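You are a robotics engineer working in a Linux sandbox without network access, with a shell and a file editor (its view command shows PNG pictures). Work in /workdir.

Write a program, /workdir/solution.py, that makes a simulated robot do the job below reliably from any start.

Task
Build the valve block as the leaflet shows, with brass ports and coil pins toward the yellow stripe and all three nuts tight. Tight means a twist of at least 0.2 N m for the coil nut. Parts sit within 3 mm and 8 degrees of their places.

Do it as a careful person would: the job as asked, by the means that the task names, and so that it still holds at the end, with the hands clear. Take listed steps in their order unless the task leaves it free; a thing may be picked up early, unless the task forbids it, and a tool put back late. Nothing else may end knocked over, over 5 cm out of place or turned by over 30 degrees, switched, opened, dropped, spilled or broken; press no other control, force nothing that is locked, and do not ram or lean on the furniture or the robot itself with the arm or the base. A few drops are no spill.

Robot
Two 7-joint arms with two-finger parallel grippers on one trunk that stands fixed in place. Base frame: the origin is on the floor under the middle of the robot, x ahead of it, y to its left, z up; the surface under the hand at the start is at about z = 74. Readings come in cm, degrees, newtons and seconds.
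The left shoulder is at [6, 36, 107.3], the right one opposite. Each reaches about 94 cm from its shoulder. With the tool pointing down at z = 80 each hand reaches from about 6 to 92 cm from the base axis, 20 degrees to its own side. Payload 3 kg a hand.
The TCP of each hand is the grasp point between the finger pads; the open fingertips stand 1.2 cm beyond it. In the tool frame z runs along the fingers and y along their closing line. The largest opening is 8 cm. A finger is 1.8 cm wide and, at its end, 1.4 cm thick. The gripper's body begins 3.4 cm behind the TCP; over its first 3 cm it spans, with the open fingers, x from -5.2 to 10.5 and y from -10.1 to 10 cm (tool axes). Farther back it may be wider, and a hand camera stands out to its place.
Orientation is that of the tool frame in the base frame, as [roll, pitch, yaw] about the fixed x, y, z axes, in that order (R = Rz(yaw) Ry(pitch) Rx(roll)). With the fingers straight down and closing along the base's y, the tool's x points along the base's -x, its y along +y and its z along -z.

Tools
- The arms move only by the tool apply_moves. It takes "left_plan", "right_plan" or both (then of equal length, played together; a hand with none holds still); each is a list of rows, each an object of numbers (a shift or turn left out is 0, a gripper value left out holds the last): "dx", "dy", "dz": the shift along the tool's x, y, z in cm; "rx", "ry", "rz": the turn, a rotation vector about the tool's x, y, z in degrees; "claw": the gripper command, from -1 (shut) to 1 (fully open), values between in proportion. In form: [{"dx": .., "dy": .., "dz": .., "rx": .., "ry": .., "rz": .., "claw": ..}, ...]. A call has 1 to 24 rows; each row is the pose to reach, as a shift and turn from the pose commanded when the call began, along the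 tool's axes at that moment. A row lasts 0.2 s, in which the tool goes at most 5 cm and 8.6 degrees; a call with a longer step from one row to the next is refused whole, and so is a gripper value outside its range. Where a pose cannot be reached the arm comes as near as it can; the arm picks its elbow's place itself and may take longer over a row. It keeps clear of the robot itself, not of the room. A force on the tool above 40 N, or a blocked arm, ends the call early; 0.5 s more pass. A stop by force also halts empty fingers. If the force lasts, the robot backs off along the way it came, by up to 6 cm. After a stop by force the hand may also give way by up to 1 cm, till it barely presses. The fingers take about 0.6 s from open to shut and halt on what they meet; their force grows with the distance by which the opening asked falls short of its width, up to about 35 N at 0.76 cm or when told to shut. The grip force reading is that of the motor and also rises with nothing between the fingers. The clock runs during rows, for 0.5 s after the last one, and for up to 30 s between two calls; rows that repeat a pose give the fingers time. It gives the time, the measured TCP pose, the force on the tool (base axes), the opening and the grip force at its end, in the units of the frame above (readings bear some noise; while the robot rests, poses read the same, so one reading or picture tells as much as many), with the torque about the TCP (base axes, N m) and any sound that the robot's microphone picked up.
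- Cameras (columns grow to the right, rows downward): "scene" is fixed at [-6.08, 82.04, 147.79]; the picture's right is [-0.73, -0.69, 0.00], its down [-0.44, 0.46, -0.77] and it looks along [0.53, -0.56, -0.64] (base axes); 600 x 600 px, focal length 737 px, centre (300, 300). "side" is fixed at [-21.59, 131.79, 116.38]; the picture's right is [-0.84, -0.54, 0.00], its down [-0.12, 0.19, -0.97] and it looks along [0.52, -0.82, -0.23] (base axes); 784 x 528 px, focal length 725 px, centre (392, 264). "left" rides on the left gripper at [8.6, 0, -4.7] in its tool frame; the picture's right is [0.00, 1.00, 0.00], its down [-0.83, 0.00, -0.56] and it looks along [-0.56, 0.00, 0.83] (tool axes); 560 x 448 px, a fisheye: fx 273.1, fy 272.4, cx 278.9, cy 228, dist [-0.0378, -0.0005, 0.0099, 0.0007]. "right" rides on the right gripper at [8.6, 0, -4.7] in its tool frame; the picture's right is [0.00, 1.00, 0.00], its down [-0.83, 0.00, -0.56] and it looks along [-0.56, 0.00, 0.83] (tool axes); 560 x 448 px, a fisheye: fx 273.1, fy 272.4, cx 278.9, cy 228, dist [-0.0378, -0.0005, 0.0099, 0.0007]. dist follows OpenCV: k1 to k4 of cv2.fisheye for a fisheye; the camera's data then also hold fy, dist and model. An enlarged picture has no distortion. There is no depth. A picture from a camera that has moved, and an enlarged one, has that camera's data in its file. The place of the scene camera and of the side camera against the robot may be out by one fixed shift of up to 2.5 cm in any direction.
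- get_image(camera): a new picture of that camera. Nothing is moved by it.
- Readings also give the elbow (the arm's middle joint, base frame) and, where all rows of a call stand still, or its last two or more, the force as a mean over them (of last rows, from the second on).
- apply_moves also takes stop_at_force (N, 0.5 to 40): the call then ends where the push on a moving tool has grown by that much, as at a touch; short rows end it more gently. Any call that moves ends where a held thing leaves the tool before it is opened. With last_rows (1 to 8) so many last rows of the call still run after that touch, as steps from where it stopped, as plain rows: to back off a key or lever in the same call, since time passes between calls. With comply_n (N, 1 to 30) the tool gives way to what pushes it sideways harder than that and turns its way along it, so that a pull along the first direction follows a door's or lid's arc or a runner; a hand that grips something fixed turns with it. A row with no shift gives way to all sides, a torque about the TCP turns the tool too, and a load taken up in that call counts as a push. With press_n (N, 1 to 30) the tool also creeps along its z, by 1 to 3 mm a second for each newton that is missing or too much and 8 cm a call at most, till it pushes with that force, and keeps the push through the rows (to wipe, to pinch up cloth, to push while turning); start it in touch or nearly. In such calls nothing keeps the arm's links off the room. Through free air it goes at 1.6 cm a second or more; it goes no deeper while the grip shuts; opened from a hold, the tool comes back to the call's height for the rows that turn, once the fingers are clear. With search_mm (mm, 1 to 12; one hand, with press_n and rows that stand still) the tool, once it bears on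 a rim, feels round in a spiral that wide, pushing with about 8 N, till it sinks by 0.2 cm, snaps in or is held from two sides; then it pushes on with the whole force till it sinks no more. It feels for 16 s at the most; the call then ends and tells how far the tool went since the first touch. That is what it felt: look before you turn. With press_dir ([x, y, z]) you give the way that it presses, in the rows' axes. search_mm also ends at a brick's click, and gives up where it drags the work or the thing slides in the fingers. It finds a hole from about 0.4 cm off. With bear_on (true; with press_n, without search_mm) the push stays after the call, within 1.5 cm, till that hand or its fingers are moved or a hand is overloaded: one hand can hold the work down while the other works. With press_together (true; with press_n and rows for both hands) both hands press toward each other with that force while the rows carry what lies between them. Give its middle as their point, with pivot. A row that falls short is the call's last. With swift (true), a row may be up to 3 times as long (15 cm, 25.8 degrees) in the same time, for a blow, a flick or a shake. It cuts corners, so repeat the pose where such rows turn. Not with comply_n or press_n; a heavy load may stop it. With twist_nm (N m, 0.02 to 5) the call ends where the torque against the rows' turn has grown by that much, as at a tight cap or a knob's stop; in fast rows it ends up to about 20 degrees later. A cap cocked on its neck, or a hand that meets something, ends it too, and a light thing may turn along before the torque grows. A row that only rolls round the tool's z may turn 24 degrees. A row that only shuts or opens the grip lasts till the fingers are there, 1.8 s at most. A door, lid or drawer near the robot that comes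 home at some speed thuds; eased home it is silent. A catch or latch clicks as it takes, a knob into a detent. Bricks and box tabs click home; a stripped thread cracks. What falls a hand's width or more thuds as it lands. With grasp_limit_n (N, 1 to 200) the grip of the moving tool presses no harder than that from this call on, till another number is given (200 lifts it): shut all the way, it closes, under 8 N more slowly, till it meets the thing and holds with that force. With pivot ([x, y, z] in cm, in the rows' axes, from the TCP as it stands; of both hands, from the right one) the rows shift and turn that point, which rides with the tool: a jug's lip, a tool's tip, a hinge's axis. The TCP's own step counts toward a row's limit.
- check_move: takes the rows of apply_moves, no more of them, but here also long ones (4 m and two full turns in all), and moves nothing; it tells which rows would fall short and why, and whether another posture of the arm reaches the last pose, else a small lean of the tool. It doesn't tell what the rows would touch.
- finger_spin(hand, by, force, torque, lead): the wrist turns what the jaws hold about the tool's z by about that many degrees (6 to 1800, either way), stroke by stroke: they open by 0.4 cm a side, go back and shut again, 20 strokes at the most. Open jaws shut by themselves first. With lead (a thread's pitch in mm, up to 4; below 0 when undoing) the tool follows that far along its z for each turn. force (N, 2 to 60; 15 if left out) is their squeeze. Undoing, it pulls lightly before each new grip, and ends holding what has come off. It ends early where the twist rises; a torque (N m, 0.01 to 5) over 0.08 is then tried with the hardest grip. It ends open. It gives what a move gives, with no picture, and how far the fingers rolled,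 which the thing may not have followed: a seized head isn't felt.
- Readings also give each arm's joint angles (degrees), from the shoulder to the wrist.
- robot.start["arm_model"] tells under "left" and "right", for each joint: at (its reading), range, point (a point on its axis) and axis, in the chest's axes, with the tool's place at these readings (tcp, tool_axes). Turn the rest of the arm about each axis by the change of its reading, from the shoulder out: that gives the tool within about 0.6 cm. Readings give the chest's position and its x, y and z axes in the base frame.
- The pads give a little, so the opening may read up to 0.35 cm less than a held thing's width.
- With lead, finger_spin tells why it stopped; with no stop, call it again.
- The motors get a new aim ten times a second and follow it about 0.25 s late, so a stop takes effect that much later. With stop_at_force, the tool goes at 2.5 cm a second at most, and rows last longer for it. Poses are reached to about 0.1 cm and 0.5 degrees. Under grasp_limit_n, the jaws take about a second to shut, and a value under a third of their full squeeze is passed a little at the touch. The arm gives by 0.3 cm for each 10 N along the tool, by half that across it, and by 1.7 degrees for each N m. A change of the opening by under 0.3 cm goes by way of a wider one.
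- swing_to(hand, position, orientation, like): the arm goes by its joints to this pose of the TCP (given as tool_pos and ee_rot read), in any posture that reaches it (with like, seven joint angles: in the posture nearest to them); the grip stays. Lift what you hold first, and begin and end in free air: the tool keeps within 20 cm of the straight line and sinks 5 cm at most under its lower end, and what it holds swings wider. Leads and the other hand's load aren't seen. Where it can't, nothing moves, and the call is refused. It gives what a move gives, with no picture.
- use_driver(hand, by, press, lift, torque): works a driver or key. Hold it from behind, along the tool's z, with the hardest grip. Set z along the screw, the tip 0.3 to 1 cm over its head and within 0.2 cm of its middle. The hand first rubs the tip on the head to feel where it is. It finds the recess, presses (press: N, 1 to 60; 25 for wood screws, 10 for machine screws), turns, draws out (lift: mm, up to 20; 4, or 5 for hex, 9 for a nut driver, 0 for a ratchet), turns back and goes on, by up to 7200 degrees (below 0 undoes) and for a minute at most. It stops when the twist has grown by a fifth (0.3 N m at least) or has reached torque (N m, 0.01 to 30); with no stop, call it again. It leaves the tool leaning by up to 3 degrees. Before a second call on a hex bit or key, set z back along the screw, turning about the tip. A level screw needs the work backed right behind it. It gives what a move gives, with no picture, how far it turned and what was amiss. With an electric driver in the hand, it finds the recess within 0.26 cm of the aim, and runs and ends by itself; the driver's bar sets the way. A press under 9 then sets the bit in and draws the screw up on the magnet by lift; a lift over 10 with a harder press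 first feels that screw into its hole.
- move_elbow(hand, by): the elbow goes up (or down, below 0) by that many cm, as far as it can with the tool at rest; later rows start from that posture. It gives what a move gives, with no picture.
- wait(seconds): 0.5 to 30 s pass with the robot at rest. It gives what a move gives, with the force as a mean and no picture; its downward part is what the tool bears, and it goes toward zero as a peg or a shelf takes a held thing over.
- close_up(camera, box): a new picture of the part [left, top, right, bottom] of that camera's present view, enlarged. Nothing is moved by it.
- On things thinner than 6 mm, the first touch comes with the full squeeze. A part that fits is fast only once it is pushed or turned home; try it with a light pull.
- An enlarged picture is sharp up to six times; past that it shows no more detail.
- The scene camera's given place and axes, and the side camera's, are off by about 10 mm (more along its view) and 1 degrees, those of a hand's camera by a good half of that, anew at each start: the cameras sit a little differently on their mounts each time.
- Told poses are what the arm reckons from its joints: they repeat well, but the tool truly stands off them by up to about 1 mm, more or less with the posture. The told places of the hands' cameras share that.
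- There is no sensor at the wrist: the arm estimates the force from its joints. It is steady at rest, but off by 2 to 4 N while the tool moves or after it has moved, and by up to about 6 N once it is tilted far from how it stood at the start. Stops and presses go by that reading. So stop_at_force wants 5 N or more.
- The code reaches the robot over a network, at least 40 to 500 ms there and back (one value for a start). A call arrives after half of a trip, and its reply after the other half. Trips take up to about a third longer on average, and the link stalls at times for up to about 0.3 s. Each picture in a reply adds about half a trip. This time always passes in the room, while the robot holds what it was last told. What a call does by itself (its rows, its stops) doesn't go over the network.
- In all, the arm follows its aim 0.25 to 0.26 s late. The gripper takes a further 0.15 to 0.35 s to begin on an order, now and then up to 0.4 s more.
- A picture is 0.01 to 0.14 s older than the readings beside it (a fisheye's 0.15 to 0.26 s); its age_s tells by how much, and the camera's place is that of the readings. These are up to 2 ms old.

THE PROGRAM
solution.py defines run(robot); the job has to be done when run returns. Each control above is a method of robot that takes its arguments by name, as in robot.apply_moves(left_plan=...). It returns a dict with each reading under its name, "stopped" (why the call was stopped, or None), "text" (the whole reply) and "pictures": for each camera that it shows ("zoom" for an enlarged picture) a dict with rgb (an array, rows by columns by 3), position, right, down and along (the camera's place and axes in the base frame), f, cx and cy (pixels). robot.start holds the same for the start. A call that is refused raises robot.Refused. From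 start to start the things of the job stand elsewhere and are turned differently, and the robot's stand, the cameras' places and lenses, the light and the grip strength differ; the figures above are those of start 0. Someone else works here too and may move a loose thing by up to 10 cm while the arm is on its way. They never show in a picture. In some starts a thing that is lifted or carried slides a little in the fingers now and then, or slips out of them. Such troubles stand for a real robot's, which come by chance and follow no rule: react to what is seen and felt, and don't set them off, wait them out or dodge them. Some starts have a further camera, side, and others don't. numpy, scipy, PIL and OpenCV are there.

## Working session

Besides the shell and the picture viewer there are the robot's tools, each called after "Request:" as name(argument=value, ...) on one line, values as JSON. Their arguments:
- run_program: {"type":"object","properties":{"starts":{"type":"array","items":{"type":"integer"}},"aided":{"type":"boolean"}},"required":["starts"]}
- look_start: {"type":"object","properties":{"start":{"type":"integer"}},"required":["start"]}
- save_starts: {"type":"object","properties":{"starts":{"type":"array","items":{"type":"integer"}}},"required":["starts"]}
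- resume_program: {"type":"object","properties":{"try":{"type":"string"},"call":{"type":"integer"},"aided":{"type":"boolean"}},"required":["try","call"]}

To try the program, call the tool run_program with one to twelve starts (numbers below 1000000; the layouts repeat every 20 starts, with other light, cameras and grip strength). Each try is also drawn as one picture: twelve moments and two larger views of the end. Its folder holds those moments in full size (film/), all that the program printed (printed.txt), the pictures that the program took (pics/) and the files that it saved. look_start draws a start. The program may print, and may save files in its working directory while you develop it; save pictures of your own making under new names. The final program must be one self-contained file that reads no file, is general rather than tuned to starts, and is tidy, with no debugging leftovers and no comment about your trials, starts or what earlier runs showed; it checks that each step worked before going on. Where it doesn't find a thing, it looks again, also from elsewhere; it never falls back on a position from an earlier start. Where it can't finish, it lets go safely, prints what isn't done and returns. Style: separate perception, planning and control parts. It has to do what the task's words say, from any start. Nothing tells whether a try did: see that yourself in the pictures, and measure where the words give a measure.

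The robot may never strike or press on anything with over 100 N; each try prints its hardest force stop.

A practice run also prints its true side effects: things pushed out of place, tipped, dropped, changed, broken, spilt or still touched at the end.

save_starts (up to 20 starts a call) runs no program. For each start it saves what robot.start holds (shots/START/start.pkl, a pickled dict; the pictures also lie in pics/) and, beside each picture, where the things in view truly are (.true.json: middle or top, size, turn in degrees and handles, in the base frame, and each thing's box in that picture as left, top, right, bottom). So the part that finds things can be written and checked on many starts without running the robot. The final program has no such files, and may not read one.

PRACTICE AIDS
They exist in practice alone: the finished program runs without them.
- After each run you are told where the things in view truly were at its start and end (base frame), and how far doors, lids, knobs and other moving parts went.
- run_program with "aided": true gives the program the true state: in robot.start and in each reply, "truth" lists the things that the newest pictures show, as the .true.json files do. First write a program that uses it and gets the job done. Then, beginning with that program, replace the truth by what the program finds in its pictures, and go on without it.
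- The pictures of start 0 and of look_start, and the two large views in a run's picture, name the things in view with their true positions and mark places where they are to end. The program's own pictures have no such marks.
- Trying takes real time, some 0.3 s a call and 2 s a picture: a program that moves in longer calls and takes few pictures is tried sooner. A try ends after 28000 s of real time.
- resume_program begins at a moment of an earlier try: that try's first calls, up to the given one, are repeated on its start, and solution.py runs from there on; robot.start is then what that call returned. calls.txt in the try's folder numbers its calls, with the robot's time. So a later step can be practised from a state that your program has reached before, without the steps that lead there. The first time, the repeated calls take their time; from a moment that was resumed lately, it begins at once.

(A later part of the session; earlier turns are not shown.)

```bash
cd /workdir; cat src/d_plan.py src/e_ctl.py
```

```text
OPEN, AJAR, SHUT = 4.4, 3.6, 0.0
PARKING = {"left": hand_pose((38, 62, 108), 0, 12), "right": hand_pose((48, -29, 108), 0, 15)}
LOOK_HEIGHT = 6.0
APART = 2.0
LONGEST_STROKE = 80
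TIPPING_PITCH = 50
# Where the TCP goes on each part (along it, and above its underside), and how far it may be let fall.
GRIP_POINT = {"plate": (-3.2, 1.15), "body": (-1.0, 2.4), "coil": (0.0, 2.2), "nut": (0.0, 1.5)}
MOST_FALL = {"plate": 0.75, "body": 0.35, "coil": 0.15, "nut": 0.05}

Grasp = namedtuple("Grasp", "cost arm yaw pitch twist offset opening")
Transfer = namedtuple("Transfer", "thing grasp relay")
Tightening = namedtuple("Tightening", "turner grip stroke holder path opening")


def grip_pose(thing, grasp):
    """The hand's pose in the frame of a part, once the fingers have shut on it."""
    kind, centre = thing.kind, (thing.kind.low + thing.kind.high) / 2
    along, height = GRIP_POINT[kind.layer]
    if kind is kind.upright:
        grip = hand_pose((0, along + grasp.offset if grasp.yaw % 180 else centre[1], height), grasp.yaw, grasp.pitch)
    else:
        grip = hand_pose(centre, grasp.yaw, grasp.pitch) @ shift(z=-0.4)
    return raised(grip, max(0.0, TABLE + (0.1 if kind is PLATE else 0.3) - lowest_point(thing.pose @ grip, OPEN)))


def grasp_pose(thing, grasp):
    return rolled(thing.pose @ grip_pose(thing, grasp), grasp.twist)


def as_load(thing, grasp):
    return Thing(thing.kind, inv(grip_pose(thing, grasp)))


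def setting_pose(hand, load):
    """The hand's pose at the height at which its load is on the table, or as near to it as the hand allows."""
    underside = min(moved(hand @ load.pose, solid.points)[:, 2].min() for solid in load.kind.model[0])
    return raised(hand, TABLE - min(underside, lowest_point(hand, OPEN) - 0.15))


def rights(kind, grasp):
    """Whether pitching the hand as far as it goes tips a tumbled part onto a steady face nearer to its underside."""
    after = turn("y", 90) @ turn("z", -grasp.yaw) @ kind.tumble
    height = abs(after[2, :3]) @ (kind.upright.high - kind.upright.low)
    return TIPPING_PITCH - grasp.pitch > 65 and after[2, 2] > kind.tumble[2, 2] + 0.9 and after[2, 1] < 0.9 and height < 5


class Planner:
    """Chooses hands, grips and places from what is known of the bench."""

    def __init__(self, bench, arms):
        self.bench, self.arms = bench, arms
        self.setbacks = []
        self.parked_other = {}
        for arm, other in itertools.permutations(arms):
            pose = PARKING[other.side]
            self.parked_other[arm] = arm_boxes(other.chain, other.chain.posture(pose), pose, OPEN)

    def reaches(self, arm, pose):
        """Whether the arm gets to a pose while the other is parked."""
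        joints, other = arm.chain.posture(pose), self.parked_other[arm]
        return (joints is not None and hand_clearance(pose, OPEN, other, 7) > 6
                and clearance(arm.chain.forearm(joints), other + self.bench.fixed_boxes()) > Chain.LINK_RADIUS + 2)

    def accessible(self, arm, pose, opening, obstacles, margin=0.4):
        """Whether the hand can come straight down to the pose."""
        heights = (0, 1.5, 3, 4.5, LOOK_HEIGHT, max(LOOK_HEIGHT, TRAVEL_HEIGHT - pose[2, 3]))
        return (all(hand_clearance(raised(pose, height), opening, obstacles) > margin for height in heights)
                and all(self.reaches(arm, raised(pose, height)) for height in (0, heights[-1])))

    def grasps(self, thing, square):
        """The ways to take a part, the best first. A grasp that is not square may turn the part as it shuts."""
        kind, grasps = thing.kind, []
        yaws = range(0, 360, 30) if kind.is_round else (90, 270) if square else (90, 270, 0, 180)
        twists = (0,) if square or kind.is_round else (0, -15, 15, -30, 30)
        offsets = (0, 1.5, 3, 4.5) if kind is PLATE and not square else (0,)
        steepest = 24 if not square else 0 if kind in (PLATE, NUT) else 18
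        pitches = range(-steepest, steepest + 1, 6)
        for arm, yaw, twist in itertools.product(self.arms, yaws, twists):
            width = (kind.high - kind.low)[0 if yaw % 180 else 1]
            opening = min(8.0, max(OPEN, width + 1.2) + abs(twist) / 25)
            values = arm.chain.describe(thing.pose @ hand_pose((0, 0, 0), yaw - twist))
            cost = (abs(twist) / 10 + 5 * (width > 3) + (values[5] / 150) ** 2
                    + abs(values[1] - arm.chain.shoulder[1]) / 40 + (kind is PLATE and yaw == 90)
                    + 2 * self.setbacks.count((kind, arm, yaw)) + 3 * (thing.quality < 0.5))
            grasps += [Grasp(cost + abs(pitch) / 8 + offset / 9, arm, yaw, pitch, twist, offset, opening)
                       for pitch in pitches for offset in offsets if width > 2 and (yaw % 180 or not offset)]
        return sorted(grasps, key=lambda grasp: grasp.cost)

    def can_take(self, thing, grasp, obstacles):
        deep_enough = lowest_tip(grip_pose(thing, grasp)) < 0.6 * thing.kind.high[2]
        return deep_enough and self.accessible(grasp.arm, grasp_pose(thing, grasp), grasp.opening, obstacles)

    def release_height(self, kind, station, grip, leeway=0.0):
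        """How far above its seat the hand has to let a part go, or None where that is too far."""
        centred = grip @ shift(y=inv(grip)[1, 3])
        seated, boxes = self.bench.seat(station, kind) @ centred, self.bench.block_boxes()
        return next((height for height in np.arange(0.04, MOST_FALL[kind.layer] + leeway, 0.05)
                     if hand_clearance(raised(seated, height), AJAR, boxes) > 0.1), None)

    def can_fit(self, arm, kind, station, grip):
        pose = self.bench.seat(station, kind) @ grip
        sweep = (0, 45, 90, 135, 170) if kind is NUT else (0,)
        return (arm.chain.describe(pose)[5] - sweep[-1] > -150
                and all(self.accessible(arm, pose @ turn("z", roll), AJAR, self.bench.fixed_boxes()) for roll in sweep)
                and self.release_height(kind, station, grip) is not None)

    def useful_grasp(self, thing, station, obstacles):
        """The best grasp that brings an upright part to the station or rights a tumbled one, or None."""
        kind = thing.kind
        if thing.leans:
            return None
        if kind is kind.upright:
            return next((grasp for grasp in self.grasps(thing, square=True) if self.can_take(thing, grasp, obstacles)
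                         and self.can_fit(grasp.arm, kind, station, grip_pose(thing, grasp))), None)
        return next((grasp for grasp in sorted(self.grasps(thing, square=False), key=lambda grasp: grasp.pitch)
                     if not grasp.twist and rights(kind, grasp) and self.can_take(thing, grasp, obstacles)), None)

    def grasp_on_post(self, thing, station):
        for grasp in self.grasps(thing, square=True):
            if (self.accessible(grasp.arm, grasp_pose(thing, grasp), AJAR, self.bench.obstacles(), 0.0)
                    and self.can_fit(grasp.arm, thing.kind, station, grip_pose(thing, grasp))):
                return grasp
        raise Failure(f"no hand can get at the {thing.kind.name} on its post")

    def places(self, arm, load, origin, obstacles, tipping=False):
        """Poses in which a hand can set its load down, flat or tipping it, the handiest first."""
        spots = self.bench.bare_spots
        costs = norm(spots - origin[:3, 3], axis=1) + 1.5 * norm(spots - (48, 10 * arm.chain.outward, TABLE), axis=1)
        clear = (spot for spot in spots[costs.argsort()] if clearance(spot[None], obstacles) > 7)
        hand = hand_pose((0, 0, 0), 180, TIPPING_PITCH) if tipping else upright(origin) @ inv(load.pose)
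        hand = shift(*-moved(hand, load.middle)) @ hand
        for spot in itertools.islice(clear, 0, 60, 3):
            for yaw in sorted(range(-150, 181, 30), key=abs):
                pose = setting_pose(shift(*spot) @ turn("z", yaw) @ hand, load)
                if self.accessible(arm, pose, 8.0, obstacles, 1.0):
                    yield pose

    def transfers(self, things, station):
        """Parts with grasps that bring them to the station or a step nearer to it, the best first."""
        options = [Transfer(thing, self.useful_grasp(thing, station, self.bench.obstacles(but=thing)), None)
                   for thing in things]
        for thing, grasp, _ in sorted((plan for plan in options if plan.grasp), key=lambda plan: plan.grasp.cost):
            if thing.kind is thing.kind.upright:
                yield Transfer(thing, grasp, None)
            for pose in self.places(grasp.arm, as_load(thing, grasp), thing.pose, self.bench.obstacles(but=thing), True):
                yield Transfer(thing, grasp, pose)
        for thing in things:
            obstacles = self.bench.obstacles(but=thing)
            possible = (grasp for grasp in self.grasps(thing, square=False) if self.can_take(thing, grasp, obstacles))
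            for grasp in itertools.islice(possible, 4):
                load = as_load(thing, grasp)
                for pose in self.places(grasp.arm, load, thing.pose, obstacles):
                    lying = [Thing(thing.kind, upright(pose @ load.pose) @ turn("z", yaw)) for yaw in (-8, 8)]
                    if all(self.useful_grasp(option, station, obstacles) for option in lying):
                        yield Transfer(thing, grasp, pose)

    def transfer(self, kind, station):
        things = [thing for thing in self.bench.loose if thing.kind.upright is kind]
        plan = next(self.transfers(things, station), None)
        if plan is None:
            self.bench.felt.clear()
            raise Failure(f"no hand can get at the {kind.name}" if things else f"no {kind.name} was found")
        return plan

    def viewpoint(self, arm, point, roll, pitch, distance):
        """A pose from which a hand's camera looks at a point, with about that pitch, or None."""
        obstacles = self.bench.obstacles()
        for change in (0, -12, 12, -24):
            pose = arm.chain.compose(np.r_[point, 0, 0, roll]) @ turn("y", pitch + change)
            camera = pose @ arm.camera.mount
            pose = shift(*(point - distance * camera[:3, 2] - camera[:3, 3])) @ pose
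            pose = raised(pose, max(0.0, TRAVEL_HEIGHT - 1.5 - lowest_point(pose, OPEN)))
            if hand_clearance(pose, OPEN, obstacles) > 1.8 and self.reaches(arm, pose):
                return pose
        return None

    def nut_grip(self, station):
        return moved(self.bench.seat(station, NUT), (0, *GRIP_POINT["nut"]))

    @staticmethod
    def stroke(arm, pose, joints, obstacles, margin, longest):
        """Where the free part of a stroke round a pose begins, and its length."""
        reach = {}
        for way in (-1, 1):
            reach[way], posture = 0, joints
            while reach[way] < longest / 2 and joints is not None:
                goal = rolled(pose, way * (reach[way] + 5))
                posture = arm.chain.solve(goal, posture)
                if (arm.chain.slack(posture) < 2 or hand_clearance(goal, AJAR, obstacles, margin) < margin
                        or clearance(arm.chain.forearm(posture), obstacles) < Chain.LINK_RADIUS + margin):
                    break
                reach[way] += 5
        return -reach[-1], reach[-1] + reach[1]

    def turning_poses(self, arm, station, lean):
        """Poses of that lean all round a nut, with None for those that the arm does not get to."""
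        point = self.nut_grip(station)
        point[2] += lowest_tip(hand_pose(point, 0)) - lowest_tip(hand_pose(point, 0, lean))
        poses = [arm.chain.compose(np.r_[point, 0, 0, roll]) @ turn("y", lean) for roll in range(150, -151, -10)]
        return [pose if self.accessible(arm, pose, AJAR, self.bench.fixed_boxes(), APART) else None for pose in poses]

    def tightenings(self, station):
        """Ways to tighten a nut while the other hand keeps the manifold from turning along, the best first."""
        bench, short = self.bench, []
        others = bench.fixed_boxes() + bench.block_boxes()[1:] + bench.rest + [thing.box(0.3) for thing in bench.loose]
        holds = [(path, opening) for path, opening in (*nut_holds(station), *corner_stops(station))
                 if all(hand_clearance(bench.manifold @ step, opening, others, 0.3) >= 0.3 for step in path[::-1])]
        for lean in (0, -15, 25):
            poses = {arm: self.turning_poses(arm, station, lean) for arm in self.arms}
            for (path, opening), (turner, holder) in itertools.product(holds, itertools.permutations(self.arms)):
                plan = self.tightening(turner, poses[turner], holder, path, opening)
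                if plan and plan.stroke >= 55:
                    yield plan
                elif plan:
                    short.append(plan)
        yield from sorted(short, key=lambda plan: -plan.stroke)

    def tightening(self, turner, poses, holder, path, opening):
        """The plan for these roles and this path of the holding hand, or None where the arms have no room for it."""
        manifold, fixed = self.bench.manifold, self.bench.fixed_boxes()
        above, hold = manifold @ path[0], manifold @ path[-1]
        joints = holder.chain.solve(hold, holder.chain.posture(above)) if self.reaches(holder, above) else None
        if holder.chain.slack(joints) < 3 or clearance(holder.chain.forearm(joints), fixed) < Chain.LINK_RADIUS + 1:
            return None
        room = arm_boxes(holder.chain, joints, hold, opening) + fixed
        runs = itertools.groupby(poses, lambda pose: pose is not None and hand_clearance(pose, AJAR, room, APART) >= APART)
        run = max((list(run) for free, run in runs if free), key=len, default=None)
        pose = run and rolled(run[0], 5 * (len(run) - 1))
        if not run or not self.accessible(turner, pose, AJAR, room, APART - 0.5):
            return None
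        first, stroke = self.stroke(turner, pose, turner.chain.posture(pose), room, APART, LONGEST_STROKE)
        grip = inv(manifold) @ rolled(pose, first + stroke / 2)
        return Tightening(turner, grip, stroke, holder, path, opening) if stroke >= 20 else None


def nut_holds(station):
    """Paths in the manifold's frame, with their openings, that lead round the nut at the other end."""
    if STATIONS[station]:
        for pitch, yaw in itertools.product((45, 30, -30, 60), range(0, 360, 15)):
            hold = hand_pose((-STATIONS[station], POST_Y, 0), yaw, pitch) @ shift(z=-0.5)
            hold = raised(hold, SEAT["nut"] + 0.35 - lowest_tip(hold))
            yield [raised(hold, height) for height in (6, 4, 2, 0)], OPEN + 0.4


def corner_stops(station):
    """Paths in the manifold's frame that set shut fingertips in the way of a corner that would swing round."""
    for lean, end in itertools.product((25, 15, 35, 45, 55), (1, -1)):
        if end * STATIONS[station] <= 0:
            for pose in fingertip_poses(lean):
                stop = shift(7.7, -3.3) @ pose
                path = [shift(1, -1, height) @ stop for height in (12, 9, 6, 4, 2, 0)] + [stop]
                yield [turn("z", 90 - 90 * end) @ step for step in path], SHUT


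@functools.cache
def fingertip_poses(lean):
    """Poses of a shut hand of that lean whose fingertips touch a low wall at y = 0, from x = 0 on."""
    poses = []
    for way, yaw in itertools.product(range(-120, 46, 15), range(0, 360, 15)):
        pose = turn("z", way) @ turn("y", lean) @ hand_pose((0, 0, 0), yaw)
        points = moved(pose, hand_points(SHUT))
        floor = points[norm(points, axis=1) < 3, 2].min() - 1.3
        low = points[points[:, 2] < floor + BLOCK_TOP + 0.1]
        touching = low[low[:, 1] > low[:, 1].max() - 0.1]
        if points[:, 2].min() > floor + 0.8 and norm(touching, axis=1).max() < 3:
            poses.append(shift(-touching[:, 0].min(), -low[:, 1].max(), -floor) @ pose)
    return poses


def arm_boxes(chain, joints, pose, opening):
    """The room that an arm takes up."""
    forearm = chain.forearm(joints)
    links = [Box(shift(*point), np.zeros(3), chain.LINK_RADIUS)
             for point in (*forearm, *np.linspace(chain.shoulder, forearm[0], 5, endpoint=False))]
    return hand_boxes(opening, pose) + links


# ======================================================================================
# Control
# ======================================================================================

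TOUCH = 7.0
EMPTY = 1.6


class Arm:
    """One arm with its gripper and camera."""

    def __init__(self, robot, side, readings):
        self.robot, self.side, self.readings = robot, side, readings
        self.chain = Chain(robot.start, side)
        self.aim = self.pose
        self.camera = HandCamera(robot, self)
        self.load = None

    def reading(self, name):
        return np.array(self.readings[f"{self.side}_{name}"], float)

    @property
    def pose(self):
        pose = shift(*self.reading("tool_pos"))
        pose[:3, :3] = Rotation.from_euler("xyz", self.reading("ee_rot"), degrees=True).as_matrix()
        return pose

    @property
    def joints(self):
        return self.reading("joint angles")

    @property
    def width(self):
        return float(self.reading("width"))

    def boxes(self):
        return arm_boxes(self.chain, self.joints, self.pose, self.width)

    def load_boxes(self):
        return [Thing(self.load.kind, self.pose @ self.load.pose).box(0.3)] if self.load else []

    def follow(self, poses, opening=None, **options):
        """Moves through the poses, and tells why it stopped if it did."""
        for first in range(0, len(poses), 21):
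            batch = poses[first:first + 21]
            rows = [dict(zip(("dx", "dy", "dz", "rx", "ry", "rz"), to_vector(inv(self.aim) @ pose).round(4).tolist()))
                    for pose in batch]
            if opening is not None:
                rows[0]["claw"] = opening / 4 - 1
            reply = self.robot.apply_moves(**{self.side + "_plan": rows}, **options)
            self.readings.update(reply)
            self.aim = batch[-1]
            if reply["stopped"] or not near(self.aim, self.pose, 0.9, 2.5):
                self.aim = self.pose
                return reply["stopped"] or "it fell short"
        return None

    def move(self, poses, opening=None, **options):
        stopped = self.follow(poses, opening, **options)
        if stopped:
            raise Failure(f"the {self.side} arm stopped: {stopped}")

    def slide(self, goal, step=2.0, **options):
        self.move(self.chain.line(self.aim, goal, step), **options)

    def rise(self, height):
        if height > self.aim[2, 3]:
            goal = level(self.aim, height)
            self.move([*self.chain.line(self.aim, goal, 1.2), goal])

    def lower(self, goal, step=0.5, gain=0.7):
        """Goes down to a pose or to a touch, making up for how far the arm has strayed; tells how far short it ended."""
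        stray = to_vector(inv(self.pose) @ level(goal, self.pose[2, 3]))
        start = self.aim @ to_pose(gain * stray)
        poses = self.chain.line(start, raised(start, goal[2, 3] - self.pose[2, 3]), step)
        stopped = self.follow(poses, stop_at_force=TOUCH)
        self.check_load()
        return self.pose[2, 3] - goal[2, 3] if stopped else 0.0

    def line_up(self, goal, first, second):
        """Comes down over a pose by way of two heights, so that the arm strays no more from the second on."""
        self.slide(raised(goal, first), 1.0)
        if self.lower(raised(goal, second), gain=1.0) > 0.3:
            raise Failure(f"the {self.side} hand met something on its way down")

    def stir(self, radius):
        """Goes once round a small level circle."""
        self.move([shift(*point) @ self.aim for point in ring((0, 0, 0), 2 * radius)[::3]] + [self.aim] * 2)

    def grip(self, opening):
        self.follow([self.aim], opening)

    def check_load(self):
        if self.load and self.width < EMPTY:
            raise Failure(f"the {self.load.kind.name} slipped from the hand")

    def change_posture(self, goal):
        """Swings the elbow round in small steps while the hand stays, as far as the robot finds a way."""
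        pose, start = self.pose, self.joints
        place = dict(position=self.reading("tool_pos").tolist(), orientation=self.reading("ee_rot").tolist())
        for between in np.linspace(start, goal, int(abs(goal - start).max() / 20 + 1.75))[1:]:
            like = self.chain.solve(pose, between)
            if like is not None:
                with contextlib.suppress(self.robot.Refused):
                    self.readings.update(self.robot.swing_to(hand=self.side, like=like.tolist(), **place))
                    self.aim = pose

    def lift_elbow(self):
        self.readings.update(self.robot.move_elbow(hand=self.side, by=30))

    def travel(self, goal, obstacles, opening=None):
        width = max(self.width, opening or 0.0)
        for leg in plan_route(self.chain, self.joints, self.aim, goal, width, obstacles):
            if leg.posture is not None:
                self.change_posture(leg.posture)
            self.move([*leg.poses, *(leg.poses[-1:] or [self.aim])], opening)
        if not near(self.aim, self.pose, 0.25, 0.8):
            self.aim = self.pose
        self.check_load()

    def roll(self, angle, step=22.0, opening=None, **options):
        """Sets the grip, then turns the hand clockwise about the upright through its fingers."""
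        angles = np.linspace(0, angle, int(abs(angle) / step) + 2)
        return self.follow([rolled(self.aim, part) for part in angles], opening, **options)
```

```bash
cd /workdir; cat src/f_job.py
```

```text
class Job:
    """The steps of building the valve block."""

    SURVEY = {"left": ((48, 20, 15), (46, 35, -5), (42, 50, 12)), "right": ((48, -5, 15), (48, -17, -5), (48, -25, 15))}
    CALIBRATION = ((-125, 5, 18), (-65, 30, 21), (0, -5, 21), (60, 5, 17), (125, 20, 19))
    ATTEMPTS = 7
    RUN_DOWN = 0.21
    SEATED_TWIST, MOST_TWIST = 0.27, 0.7

    def __init__(self, robot):
        self.robot = robot
        self.troubles = (Failure, robot.Refused)
        readings = dict(robot.start)
        self.arms = [Arm(robot, side, readings) for side in ("left", "right")]
        self.bench = Bench(arm.chain.column for arm in self.arms)
        self.planner = Planner(self.bench, self.arms)
        self.surveys = 0
        self.tight = set()

    # ---- Getting about and looking ----

    def other(self, arm):
        return self.arms[1 - self.arms.index(arm)]

    def go(self, arm, goal, opening=None):
        arm.travel(goal, self.bench.obstacles() + self.other(arm).boxes(), None if arm.load else opening)

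    def park(self, arm):
        if not near(arm.pose, PARKING[arm.side], 1, 3):
            self.go(arm, PARKING[arm.side])

    def work_at(self, arm, goal, opening=None):
        self.park(self.other(arm))
        self.go(arm, goal, opening)

    def look(self, arm):
        return arm.camera.wide().without(arm.load_boxes() + self.other(arm).boxes())

    def survey(self):
        """Views of the whole table, each time from somewhat different places."""
        ahead, aside, yaw = ((0, 0, 0), (7, -4, 15), (-5, 4, -15))[self.surveys % 3]
        self.surveys += 1
        views = {}
        for arm in sorted(self.arms, key=lambda arm: gap(arm.pose, PARKING[arm.side])[0], reverse=True):
            views[arm] = []
            for x, y, pitch in self.SURVEY[arm.side]:
                self.work_at(arm, hand_pose((x + ahead, y + aside, 108), yaw, pitch), SHUT)
                views[arm].append(self.look(arm))
        return views

    def calibrate(self, arm):
        """Finds how the arm's camera sits on its mount, from views all round the manifold."""
        bench, sightings = self.bench, []
        for roll, pitch, distance in self.CALIBRATION:
            middle = moved(bench.manifold, (0, 0, BLOCK_TOP))
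            pose = self.planner.viewpoint(arm, middle, roll, pitch, distance)
            if pose is not None:
                self.work_at(arm, pose, OPEN)
                view = arm.camera.zoom(middle, 11)
                fit = sight_bare_manifold(view, bench.manifold)
                if fit.agreement > 0.55:
                    sightings.append((view, fit.pose))
        if len(sightings) < 3:
            raise Failure("the manifold was not seen well enough")
        error, fit = calibrate(sightings, MANIFOLD.model, upright(sightings[0][1]))
        if fit.agreement < 0.5:
            raise Failure("the views of the manifold do not agree")
        arm.camera.error, bench.manifold = arm.camera.error @ error, fit.pose
        return error

    def get_ready(self):
        """Finds everything, and returns the bodies in the order that the leaflet shows."""
        views = self.survey()
        self.bench.find_fixtures(sum(views.values(), []))
        self.bench.find_walls(sum(views.values(), []))
        for arm in self.arms:
            arm.chain.walls = self.bench.walls
        errors = {arm: self.calibrate(arm) for arm in self.arms[::-1]}
        views = [view.corrected(errors[arm]) for arm in self.arms for view in views[arm]]
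        self.bench.leaflet = find_leaflet(views)
        self.bench.find_parts(views)
        return read_leaflet(views, self.bench.leaflet)

    def take_stock(self):
        views = sum(self.survey().values(), [])
        self.bench.find_fixtures(views)
        self.bench.find_parts(views, [arm.load.kind for arm in self.arms if arm.load])

    def see_station(self, arm, station):
        point = moved(self.bench.manifold, (0.65 * STATIONS[station], 0, 4))
        return arm.camera.zoom(point, 8).without(arm.load_boxes() + self.other(arm).boxes())

    def check_station(self, arm, kind, station):
        """Looks from where the hand is; tells where such a part sits on that post, if one does."""
        view = self.see_station(arm, station)
        self.bench.sight_manifold(view.without([Thing(kind, self.bench.seat(station, kind)).box(0.3)]))
        return self.bench.sight_on_post(view, kind, station)

    def visit_station(self, kind, station):
        """Goes to look at a station; tells where such a part sits on its post, if one does."""
        above = self.bench.manifold @ station_pose(station, POST_TOP + 4)
        for yaw, arm in itertools.product((90, 270), self.arms):
            if self.planner.accessible(arm, above @ hand_pose((0, 0, 0), yaw), OPEN, self.bench.obstacles(), 1.0):
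                self.work_at(arm, above @ hand_pose((0, 0, 0), yaw), OPEN)
                return self.check_station(arm, kind, station)
        raise Failure("no hand can get over the manifold")

    # ---- Moving parts ----

    def take(self, thing, grasp):
        """Comes down on a part from just above it and grips it."""
        arm = grasp.arm
        pose = grasp_pose(thing, grasp)
        arm.slide(raised(pose, 2.7), 1.0)
        if arm.lower(pose, gain=1.0) > 0.3:
            self.bench.felt += hand_boxes(arm.width, raised(arm.pose, -2.0))[0:6:3]
            raise Failure(f"the fingers met something beside the {thing.kind.name}")
        arm.grip(SHUT)
        if arm.width < EMPTY:
            raise Failure(f"the fingers missed the {thing.kind.name}")
        held, planned = inv(arm.pose) @ thing.pose, inv(grip_pose(thing, grasp))
        if not grasp.twist:
            planned[[0, 2], 3] = held[[0, 2], 3]
        arm.load = Thing(thing.kind, planned)

    def see_load(self, arm):
        """The pose in the hand at which the held part shows."""
        view = arm.camera.zoom(moved(arm.pose, arm.load.middle), 4.0)
        return sight_in_hand(view, arm.load.kind, arm.pose, arm.load.pose)

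    def let_go(self, arm, opening):
        arm.grip(opening)
        arm.load = None
        arm.rise(TRAVEL_HEIGHT - 1)

    def set_down(self, arm, pose):
        load, goal = arm.load, setting_pose(pose, arm.load)
        self.work_at(arm, raised(goal, 3))
        arm.lower(goal, 0.3)
        self.let_go(arm, min(8.0, arm.width + 1.6))
        self.bench.loose.append(Thing(load.kind, upright(goal @ load.pose)))

    def fetch(self, kind, station):
        """Picks up a part in a grip that suits the station; returns the arm and the part as it shows in its hand."""
        for _ in range(12):
            thing, grasp, relay = self.planner.transfer(kind, station)
            arm, expected = grasp.arm, copy.copy(thing)
            self.planner.setbacks.append((thing.kind, arm, grasp.yaw))
            self.work_at(arm, raised(grasp_pose(thing, grasp), LOOK_HEIGHT), grasp.opening)
            self.bench.sight_part(arm.camera.zoom(thing.middle, 6.5), thing)
            if thing.lies_like(expected) and self.planner.can_take(thing, grasp, self.bench.obstacles(but=thing)):
                self.take(thing, grasp)
                self.bench.loose.remove(thing)
                if relay is None:
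                    return arm, self.see_load(arm)
                arm.rise(TRAVEL_HEIGHT)
                self.set_down(arm, relay)
            self.planner.setbacks.pop()
        raise Failure(f"no good grip on a {kind.name} was found")

    def carry_to_post(self, kind, station):
        """Brings a part to just over the tip of its post, and returns the arm that holds it."""
        arm, first_seen = self.fetch(kind, station)
        over = POST_TOP - SEAT[kind.layer]
        arm.rise(TRAVEL_HEIGHT)
        self.go(arm, raised(self.seated(arm, station), over + 2.0))
        self.bench.sight_manifold(self.see_station(arm, station))
        arm.load.pose = slid_in_hand(arm.load.pose, first_seen, self.see_load(arm))
        self.release_pose(arm, station)
        arm.line_up(self.seated(arm, station), over + 1.1, over + 0.4)
        return arm

    def take_on_post(self, kind, station, place):
        """Grips a part that hangs on its post and turns it straight; returns the arm that holds it."""
        thing = Thing(kind, self.bench.seat(station, kind) @ (shift(z=place[2, 3]) if kind is NUT else place))
        grasp = self.planner.grasp_on_post(thing, station)
        arm = grasp.arm
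        self.work_at(arm, raised(grasp_pose(thing, grasp), LOOK_HEIGHT), AJAR)
        self.take(thing, grasp)
        arm.slide(level(self.seated(arm, station), arm.pose[2, 3]), 0.3)
        return arm

    def seated(self, arm, station):
        """The hand's pose with the part that it holds on its seat."""
        return self.bench.seat(station, arm.load.kind) @ inv(arm.load.pose)

    def release_pose(self, arm, station):
        height = self.planner.release_height(arm.load.kind, station, inv(arm.load.pose), leeway=0.3)
        if height is None:
            raise Failure(f"the {arm.load.kind.name} has slid too far in the fingers")
        return raised(self.seated(arm, station), height)

    def slide_on(self, arm, station):
        """Slides the held plate, body or coil down its post."""
        kind, bottom = arm.load.kind, self.release_pose(arm, station)
        axis = self.bench.seat(station, kind)
        entered = raised(self.seated(arm, station), POST_SHOULDER + 0.35 - SEAT[kind.layer])
        if entered[2, 3] < arm.pose[2, 3] and arm.lower(entered, 0.2) > 0.3:
            raise Failure(f"the {kind.name} missed the tip of its post")
        for yaw in (0, 2.5, -2.5, 0.5):
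            goal = axis @ turn("z", yaw) @ inv(axis) @ bottom
            if yaw:
                arm.slide(level(goal, arm.pose[2, 3] + 0.4), 0.3)
            arm.stir(0.18)
            if arm.lower(goal, 0.3, gain=0.5) < 0.25:
                return self.let_go(arm, AJAR)
        raise Failure(f"the {kind.name} caught on its way down the post")

    # ---- Nuts ----

    def screw_on(self, arm, station):
        """Starts the held nut on its thread and runs it down to a turn or so short of the coil."""
        seated, axis = self.seated(arm, station), self.bench.seat(station, NUT)
        height, tip = arm.pose[2, 3] - seated[2, 3], POST_TOP - SEAT["nut"]
        if height > tip + 0.2 and not 0 < arm.lower(raised(seated, tip - 0.5), 0.06) < 0.9:
            raise Failure("the nut did not meet the tip of its post")
        start = raised(arm.aim, -0.1)
        arm.move([axis @ shift(z=-THREAD_PITCH * angle / 360) @ turn("z", -angle) @ inv(axis) @ start
                  for angle in np.linspace(8, 168, 21)])
        arm.grip(AJAR)
        arm.load, height = None, min(height, tip) - THREAD_PITCH * 168 / 360
        middle = hand_pose(self.planner.nut_grip(station) + height * UP, heading(-start[:3, 0]) - 84)
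        joints = arm.chain.solve(middle, arm.joints)
        first, stroke = self.planner.stroke(arm, middle, joints, self.bench.fixed_boxes(), 0.3, 170)
        if stroke < 30:
            raise Failure("there is no room to turn the nut")
        arm.slide(rolled(middle, first))
        while height > self.RUN_DOWN + 0.01:
            angle = min(stroke, (height - self.RUN_DOWN) / THREAD_PITCH * 360)
            height -= THREAD_PITCH * angle / 360
            arm.slide(raised(arm.aim, -THREAD_PITCH * angle / 360))
            if arm.roll(angle, opening=SHUT) or arm.width < EMPTY:
                raise Failure("the nut did not run down its thread")
            arm.roll(-angle, opening=AJAR)
        arm.rise(TRAVEL_HEIGHT)

    def twist(self, arm, start, angle, torque):
        """One tightening stroke; tells how far it went and whether it met that torque."""
        arm.slide(start)
        arm.grip(SHUT)
        if arm.width < EMPTY:
            raise Failure("the nut is not on its post")
        stopped = arm.roll(angle, 4.1, twist_nm=torque)
        angle = gap(start, arm.pose)[1]
        arm.grip(AJAR)
        if stopped and "twist" not in stopped and "torque" not in stopped:
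            raise Failure(f"the turning hand stopped: {stopped}")
        return angle, bool(stopped)

    def turn_until_tight(self, arm, middle):
        """Turns a nut until two strokes running meet the wanted twist, then draws it up as far as the pads hold."""
        room = self.bench.fixed_boxes() + self.other(arm).boxes()
        first, stroke = self.planner.stroke(arm, middle, arm.joints, room, APART - 0.5, LONGEST_STROKE)
        if stroke < 20:
            raise Failure("the hands have no room beside each other")
        start, turned, stops = rolled(middle, first), 0.0, 0
        while stops < 2:
            angle, stopped = self.twist(arm, start, stroke, self.SEATED_TWIST)
            turned, stops = turned + angle, stops + 1 if stopped else 0
            if turned > 1400:
                raise Failure("the nut does not get tight")
        for _ in range(int(np.ceil(160 / stroke))):
            self.twist(arm, start, stroke, self.MOST_TWIST)

    def turn_nut(self, arm, grip, station):
        """Brings a hand round a nut, tightens it and comes off it again."""
        self.go(arm, raised(self.bench.manifold @ grip, 3.8), AJAR)
        self.bench.sight_manifold(self.see_station(arm, station))
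        entry = raised(self.bench.manifold @ grip, 0.3)
        arm.line_up(entry, 2.0, 0.0)
        try:
            self.turn_until_tight(arm, raised(entry, -0.25))
            self.tight.add(station)
        finally:
            arm.grip(AJAR)
            arm.slide(entry)
            arm.rise(entry[2, 3] + 3.5)
        self.bench.sight_manifold(self.see_station(arm, station))

    def hold_and_turn(self, plan, station):
        holder, path = plan.holder, [self.bench.manifold @ step for step in plan.path]
        way_in = [pose for a, b in zip(path, path[1:]) for pose in holder.chain.line(a, b, 0.7)]
        self.work_at(holder, path[0], plan.opening)
        holder.change_posture(holder.chain.posture(path[0]))
        try:
            holder.move(way_in, stop_at_force=TOUCH + 3)
            holder.grip(SHUT)
            self.turn_nut(plan.turner, plan.grip, station)
        finally:
            with contextlib.suppress(Failure):
                self.park(plan.turner)
            holder.grip(plan.opening)
            nearest = min(range(len(way_in)), key=lambda index: gap(way_in[index], holder.aim)[0])
            holder.follow(way_in[nearest::-1], stop_at_force=2 * TOUCH)

    def tighten(self, station):
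        for attempt in range(self.ATTEMPTS):
            try:
                if attempt:
                    self.recover()
                    self.visit_station(NUT, station)
                if station not in self.tight:
                    plans = list(itertools.islice(self.planner.tightenings(station), 1 + 3 * attempt))
                    if not plans:
                        raise Failure("the hands have no room beside each other")
                    self.hold_and_turn(plans[3 * attempt % len(plans)], station)
                return
            except self.troubles as trouble:
                print(f"Tightening nut {station + 1}: {trouble}.")

    # ---- The whole job ----

    def draw_back(self):
        """Frees the fingers and lifts both hands; one that the other holds up goes after it."""
        for arm in self.arms:
            if arm.load and arm.width < EMPTY:
                self.bench.fallen.add(arm.load.kind.upright)
                arm.load = None
            if not arm.load and arm.pose[2, 3] < TRAVEL_HEIGHT - 2:
                arm.grip(min(8.0, max(AJAR, arm.width)))
            with contextlib.suppress(Failure):
                arm.rise(TRAVEL_HEIGHT)
        for arm in self.arms:
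            arm.rise(TRAVEL_HEIGHT - 1)
            arm.lift_elbow()

    def recover(self):
        """Draws the hands back, looks at the whole table again and sets down what is still held."""
        self.draw_back()
        self.take_stock()
        for arm in self.arms:
            if arm.load:
                place = next(self.planner.places(arm, arm.load, arm.pose @ arm.load.pose, self.bench.obstacles()), None)
                if place is None:
                    raise Failure(f"there is no room to set the {arm.load.kind.name} down")
                self.set_down(arm, place)

    def fit(self, kind, station):
        for attempt in range(self.ATTEMPTS):
            try:
                place = None
                if attempt:
                    self.recover()
                    place = self.visit_station(kind, station)
                if not is_seated(kind, place):
                    arm = self.carry_to_post(kind, station) if place is None else self.take_on_post(kind, station, place)
                    (self.screw_on if kind is NUT else self.slide_on)(arm, station)
                    if not is_seated(kind, self.check_station(arm, kind, station)):
                        raise Failure(f"the {kind.name} is not on its seat")
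                self.bench.stacks[station].append(kind)
                self.planner.setbacks.clear()
                self.bench.felt.clear()
                return
            except self.troubles as trouble:
                print(f"Station {station + 1}: {trouble}.")
        raise Failure(f"the {kind.name} could not be fitted on station {station + 1}")

    def build(self):
        for attempt in range(3):
            try:
                bodies = self.get_ready()
                break
            except self.troubles as trouble:
                print(f"Looking again: {trouble}.")
        else:
            raise Failure("the things of the job were not found")
        for layer in ([PLATE] * 3, bodies, [COIL] * 3, [NUT] * 3):
            for station, kind in enumerate(layer):
                self.fit(kind, station)
        for station in range(len(STATIONS)):
            self.tighten(station)

    def finish(self):
        """Lets go, moves the hands clear and tells what is not done."""
        try:
            if any(arm.load or arm.pose[2, 3] < TRAVEL_HEIGHT - 2 for arm in self.arms):
                self.recover()
            for arm in self.arms:
                self.park(arm)
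        except self.troubles as trouble:
            print(f"The hands are not parked: {trouble}.")
        for station, stack in enumerate(self.bench.stacks):
            if len(stack) < len(LAYERS):
                print(f"Not done: station {station + 1} lacks its {', '.join(LAYERS[len(stack):])}.")
            elif station not in self.tight:
                print(f"Not done: the nut of station {station + 1} is not known to be tight.")


def run(robot):
    job = Job(robot)
    try:
        job.build()
    except job.troubles as trouble:
        print(f"Giving up: {trouble}.")
    finally:
        job.finish()
```

```bash
cd /workdir; cat dev/t_face2.py; echo ------; cat dev/hooks.py; echo ------; cat dev/resume.py; echo -----; cat dev/x5.py; echo ----; cat dev/x6.py; echo ---; cat dev/ed.py
```

```text
import pickle,numpy as np,sys
D=sorted(pickle.load(open('/tmp/face0.pkl','rb'))+pickle.load(open('/tmp/face1.pkl','rb')),key=lambda d:d[:2]); w=lambda a:(a+180)%360-180
def right(d,r):
    run,n,name,t,_,_=d; f,yaw=r[0],r[6]
    if t['tilt']<5: return f==0 and (name=='nut' or abs(w(yaw-t['yaw']))<8)
    if t['tilt']>170: return f==1 and (name=='nut' or abs(w(yaw-t['yaw']-180))<8)
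    if name=='coil': return f==4 and abs(w(yaw+60))<8
    if name=='nut': return f==2 and abs(w(yaw-(-122 if n<128 or n>180 else 81)))<8
    return (f,)==((2,) if n<45 else (3,)) and abs(w(yaw-(39 if n<20 else 28 if n<45 else -128)))<8
print(len(D),np.mean([d[5] for d in D]))
for nm,fn in dict(score=lambda r:r[1]/10,q=lambda r:r[2],a=lambda r:r[3],s2=lambda r:r[4]/10,q2=lambda r:r[5],aq=lambda r:r[2]+r[3],aq2=lambda r:r[5]+r[3],a2q2=lambda r:2*r[5]+r[3],a4q2=lambda r:4*r[5]+r[3],als=lambda r:r[3]+np.log(max(r[4],.1)),a2ls=lambda r:r[3]+2*np.log(max(r[4],.1)),a4ls=lambda r:r[3]+4*np.log(max(r[4],.1))).items():
    res={}
    for d in D:
        good=[fn(r) for r in d[4] if right(d,r)]; bad=[fn(r) for r in d[4] if not right(d,r)]
        if good and bad: res.setdefault(d[2][-4:],[]).append((round(max(good)-max(bad),2),d[0][-2:]+d[0][2],d[1],d[3]['tilt']))
        elif nm=='q': print('  no good/bad',d[:3],len(good),len(bad))
    print(nm,*[f"{k} {sum(x[0]<=0 for x in v)}/{len(v)} {[(float(x[0]),)+x[1:] for x in sorted(v)[:2]]} med {np.median([x[0] for x in v]):.2f};" for k,v in res.items()])
------


# ---------------- dev hooks ----------------
import pickle, time, traceback, builtins
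np.set_printoptions(precision=2, suppress=True, linewidth=200)
_LOG = open('log.txt', 'w'); _CL = open('full.txt', 'w'); _S = dict(n=0, clock=0, truth={}, calls=0)
def log(*a): builtins.print(f"[{_S['clock']:.0f}s c{_S['calls']} p{_S['n']}]", *a, file=_LOG, flush=True)
def print(*a): builtins.print(f"[c{_S['calls']}]", *[str(x)[:170] for x in a]); log('PRINT', *a)
def _fmt(x):
    if isinstance(x, np.ndarray) and x.shape == (4, 4): return str(to_vector(x))
    if isinstance(x, Fit): return f'agree {x.agreement:.2f} {_fmt(x.pose)}'
    if isinstance(x, Arm): return x.side
    if isinstance(x, Kind): return x.name + (f'#{x.upright.faces.index(x)}' if x is not x.upright else '')
    if isinstance(x, Sighting): return f'{x.merit:.2f} {x.agreement:.2f} {_fmt(x.kind)} {_fmt(x.pose)}'
    if isinstance(x, Thing): return f'{_fmt(x.kind)}@{_fmt(x.pose)}'
    if isinstance(x, Tightening): return f'{x.turner.side} {_fmt(x.grip)} {x.stroke} {_fmt(x.path[-1])} {x.opening}'
    if isinstance(x, (tuple, list)): return '(' + ', '.join(_fmt(y) for y in x[:14]) + ')'
    if isinstance(x, (float, np.floating)): return f'{x:.2f}'
    if isinstance(x, (View, Job, Bench, Planner)): return ''
    return str(x)[:100]
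def _wrap(owner, name, args=True, after=None):
    f = owner[name] if isinstance(owner, dict) else getattr(owner, name)
    def g(*a, **k):
        try: r = f(*a, **k)
        except Exception as e: log(name, 'RAISED', repr(e)[:200]); raise
        log(name, *(map(_fmt, a) if args else ()), '->', _fmt(r), after(a, r) if after else ''); return r
    owner.__setitem__(name, g) if isinstance(owner, dict) else setattr(owner, name, g)
for _n in ('fit_edges', 'calibrate', 'find_leaflet', 'read_leaflet', 'sight_in_hand'): _wrap(globals(), _n, False)
_wrap(Bench, 'find_parts', False, lambda a, r: _fmt(a[0].loose)); _wrap(Bench, 'find_fixtures', False, lambda a, r: _fmt(a[0].manifold))
def _near(p):
    tr = _S['truth']; tr = tr if isinstance(tr, list) else sum(tr.values(), []); tr = [t for t in tr if 'centre' in t and t['name'] != 'seal rest']
    t = min(tr, key=lambda t: norm(t['centre'] - p), default=None); return t and f"TRUE {t['name']} {t['centre']} yaw {t.get('yaw')} tilt {t.get('tilt')}"
_wrap(Bench, 'sight_part', False, lambda a, r: f'{_fmt(a[2])} mid {a[2].middle} {_near(a[2].middle)}')
for _n in ('sight_lying', 'sight_leaning'): _wrap(globals(), _n, False)
_wrap(Bench, 'sight_on_post'); _wrap(Planner, 'transfer'); _wrap(Arm, 'change_posture', True, lambda a, r: a[0].joints)
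for _n in ('lower', 'roll'): _wrap(Arm, _n, True, lambda a, r: f"at {a[0].pose[:3, 3]} {a[0].reading('ee_rot')[2]} F {a[0].reading('ft_force')} T {a[0].reading('wrist_torque')[2]} w {a[0].width} g {a[0].reading('finger_force')}")
for _n in ('take', 'set_down', 'hold_and_turn', 'fit', 'recover'): _wrap(Job, _n)
_view = HandCamera.view
def _v(self, picture):
    _S['n'] += 1; p = {k: v for k, v in picture.items() if k != 'rgb'}; b = _S['job'].bench
    cv2.imwrite(f"v{_S['n']}.jpg", picture['rgb'][..., ::-1], [cv2.IMWRITE_JPEG_QUALITY, 97, cv2.IMWRITE_JPEG_SAMPLING_FACTOR, cv2.IMWRITE_JPEG_SAMPLING_FACTOR_444])
    pickle.dump(dict(pic=p, tool=self.arm.pose, told=self.told_mount, error=self.error, hue=self.table_hue, width=self.arm.width, side=self.arm.side,
        manifold=b.manifold, leaflet=b.leaflet, stacks=[[k.name for k in s] for s in b.stacks], loose=[(t.kind.name, t.pose) for t in b.loose],
        load=self.arm.load and (self.arm.load.kind.name, self.arm.load.pose), truth=_S['truth'], other=[tuple(x) for x in _S['job'].other(self.arm).boxes()]), open(f"v{_S['n']}.pkl", 'wb'))
    return _view(self, picture)
HandCamera.view = _v
_init = Job.__init__
def _i(self, robot): _S['job'] = self; _init(self, robot)
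Job.__init__ = _i
class _Spy:
    def __init__(s, r): s.r = r; s.start = r.start; s.Refused = r.Refused
    def __getattr__(s, n):
        def g(**k):
            _S['calls'] += 1; r = getattr(s.r, n)(**k); _S['clock'] = r.get('clock', _S['clock'])
            if r.get('truth'): _S['truth'] = r['truth']
            if r.get('stopped'): log('STOPPED', r['stopped'][:130], *([r['left_joint angles'], r['right_joint angles'], r['right_elbow']] if 'asked' not in r['stopped'] else []))
            _CL.write(f"{_S['calls']} {n} {str({a: (len(b), b[-1]) if a.endswith('plan') else b for a, b in k.items()})} " + ' | '.join(l for l in r.get('text', '').split(chr(10)) if not l.startswith(('chest', 'truth')) and len(l) < 400) + chr(10)); _CL.flush()
            for key in r:
                if 'sound' in key or 'heard' in key: log('SOUND', key, r[key])
            return r
        return g
_run = run
def run(robot):
    t = time.time()
    try: _run(_Spy(robot))
    except Exception: builtins.print(traceback.format_exc()[-900:]); log(traceback.format_exc())
    j = _S['job']; builtins.print('END', [len(s) for s in j.bench.stacks], j.tight, f"{time.time() - t:.0f}s real")
------

# ---- resume harness: rebuilds the job's knowledge from an earlier try's pictures
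def restored(robot, run_name, pic):
    import glob
    K = {k.name: k for k in (PLATE, *BODIES, COIL, NUT)}
    def load(n):
        f = f'/workdir/runs/{run_name}/v{n}.pkl'; d = pickle.load(open(f, 'rb')); d['pic'] = dict(d['pic'], rgb=cv2.imread(f[:-3] + 'jpg')[..., ::-1]); return d
    D = [load(n) for n in range(1, pic + 1)]
    def init(self, robot, arm):
        mine = [d for d in D if d['side'] == arm.side]; self.robot, self.arm = robot, arm
        allv = [pickle.load(open(f, 'rb')) for f in glob.glob(f'/workdir/runs/{run_name}/v*.pkl')]
        self.error = max((d['error'] for d in allv if d['side'] == arm.side), key=lambda e: norm(e - np.eye(4)))
        self.told_mount, self.table_hue = mine[-1]['told'], mine[-1]['hue']
        self.lens = View(mine[0]['pic'], camera_pose(mine[0]['pic']), self.table_hue)
    HandCamera.__init__ = init
    job = Job(_Spy(robot)); b = job.bench; d = D[-1]; cams = {a.side: a.camera for a in job.arms}
    views = [View(x['pic'], x['tool'] @ x['told'], x['hue']).corrected(cams[x['side']].error).without(hand_boxes(x['width'] + .35, x['tool'])[:7] + [Box(*o) for o in x['other']]) for x in D[:6]]
    b.leaflet, b.manifold = d['leaflet'], d['manifold']; b.find_walls(views); b.find_parts(views)
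    for a in job.arms: a.chain.walls = b.walls
    b.stacks = [[K[n] for n in s] for s in d['stacks']]; b.loose = [Thing(K[n], p) for n, p in d['loose']]
    job.bodies = read_leaflet(views, b.leaflet); job.surveys = 1
    return job
def run(robot):
    t = time.time()
    try: go_on(robot)
    except Exception: builtins.print(traceback.format_exc()[-1200:]); log(traceback.format_exc())
    j = _S['job']; builtins.print('END', [len(s) for s in j.bench.stacks], j.tight, f"{time.time() - t:.0f}s real")
-----

def go_on(robot):
    job = restored(robot, '020_start42', 114); job.bench.stacks[2].append(NUT)
    for station in (1, 0, 2): job.tighten(station)
    job.finish()
----

def go_on(robot):
    job = restored(robot, RUN, PIC); rng = np.random.default_rng(SEED)
    for kind in KINDS():
        for attempt in range(4):
            try:
                if attempt: job.recover(); only(job, kind)
                arm, _ = job.fetch(kind, 1); break
            except job.troubles as t: print(kind.name, t)
        else: continue
        job.planner.setbacks.clear(); job.bench.felt.clear()
        try:
            home = arm.aim; arm.rise(TRAVEL_HEIGHT)
            if kind is PLATE:
                c = job.bench.rest[-1].pose; p = moved(c, (rng.uniform(-4, 4), rng.uniform(-1, 1), 0)); mid = moved(arm.aim, arm.load.middle)
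                job.go(arm, level(shift(*(p - mid)) @ arm.aim, 84))
            else:
                arm.slide(level(arm.aim, 85) @ turn('y', rng.uniform(0, 45)) @ turn('x', rng.choice([-28, 28])))
            arm.grip(5.0); arm.grip(SHUT); _S['last'] = kind, arm.pose[:3, 3]
            job.recover(); only(job, kind)
            tr = _S['truth']
        except job.troubles as t: print('drop', t); job.recover()
    job.finish()
def only(job, kind):
    for t in job.bench.loose:
        if t.kind.upright is kind: log('   CAND', _fmt(t), f'{t.quality:.2f}', _near(t.middle))
_tr = Planner.transfers
def _transfers(self, things, station):
    if things and _S.get('last', (None,))[0] is things[0].kind.upright: things = [min(things, key=lambda t: norm((t.middle - _S['last'][1])[:2]))]
    return _tr(self, things, station)
Planner.transfers = _transfers
_sd2 = Job.set_down
def _set(self, arm, pose): _S['last'] = arm.load.kind.upright, pose[:3, 3]; _sd2(self, arm, pose)
Job.set_down = _set
RUN, PIC, SEED = '020_start48', 16, 1
KINDS = lambda: [BODIES[1]] * 4 + [COIL] * 4 + [NUT] * 4 + [PLATE] * 4
---
def sub(f, old, new, n=1):
    p=f'/workdir/src/{f}.py' if '/' not in f else f; s=open(p).read(); assert s.count(old)>=1 and (n==0 or s.count(old)==n), (f, s.count(old), old[:60]); open(p,'w').write(s.replace(old,new))
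def between(f, a, b, new):
    p=f'/workdir/src/{f}.py' if '/' not in f else f; s=open(p).read(); assert s.count(a)==1,(s.count(a),a); i=s.index(a); j=s.index(b,i+1) if b else len(s); open(p,'w').write(s[:i]+new+s[j:])
```

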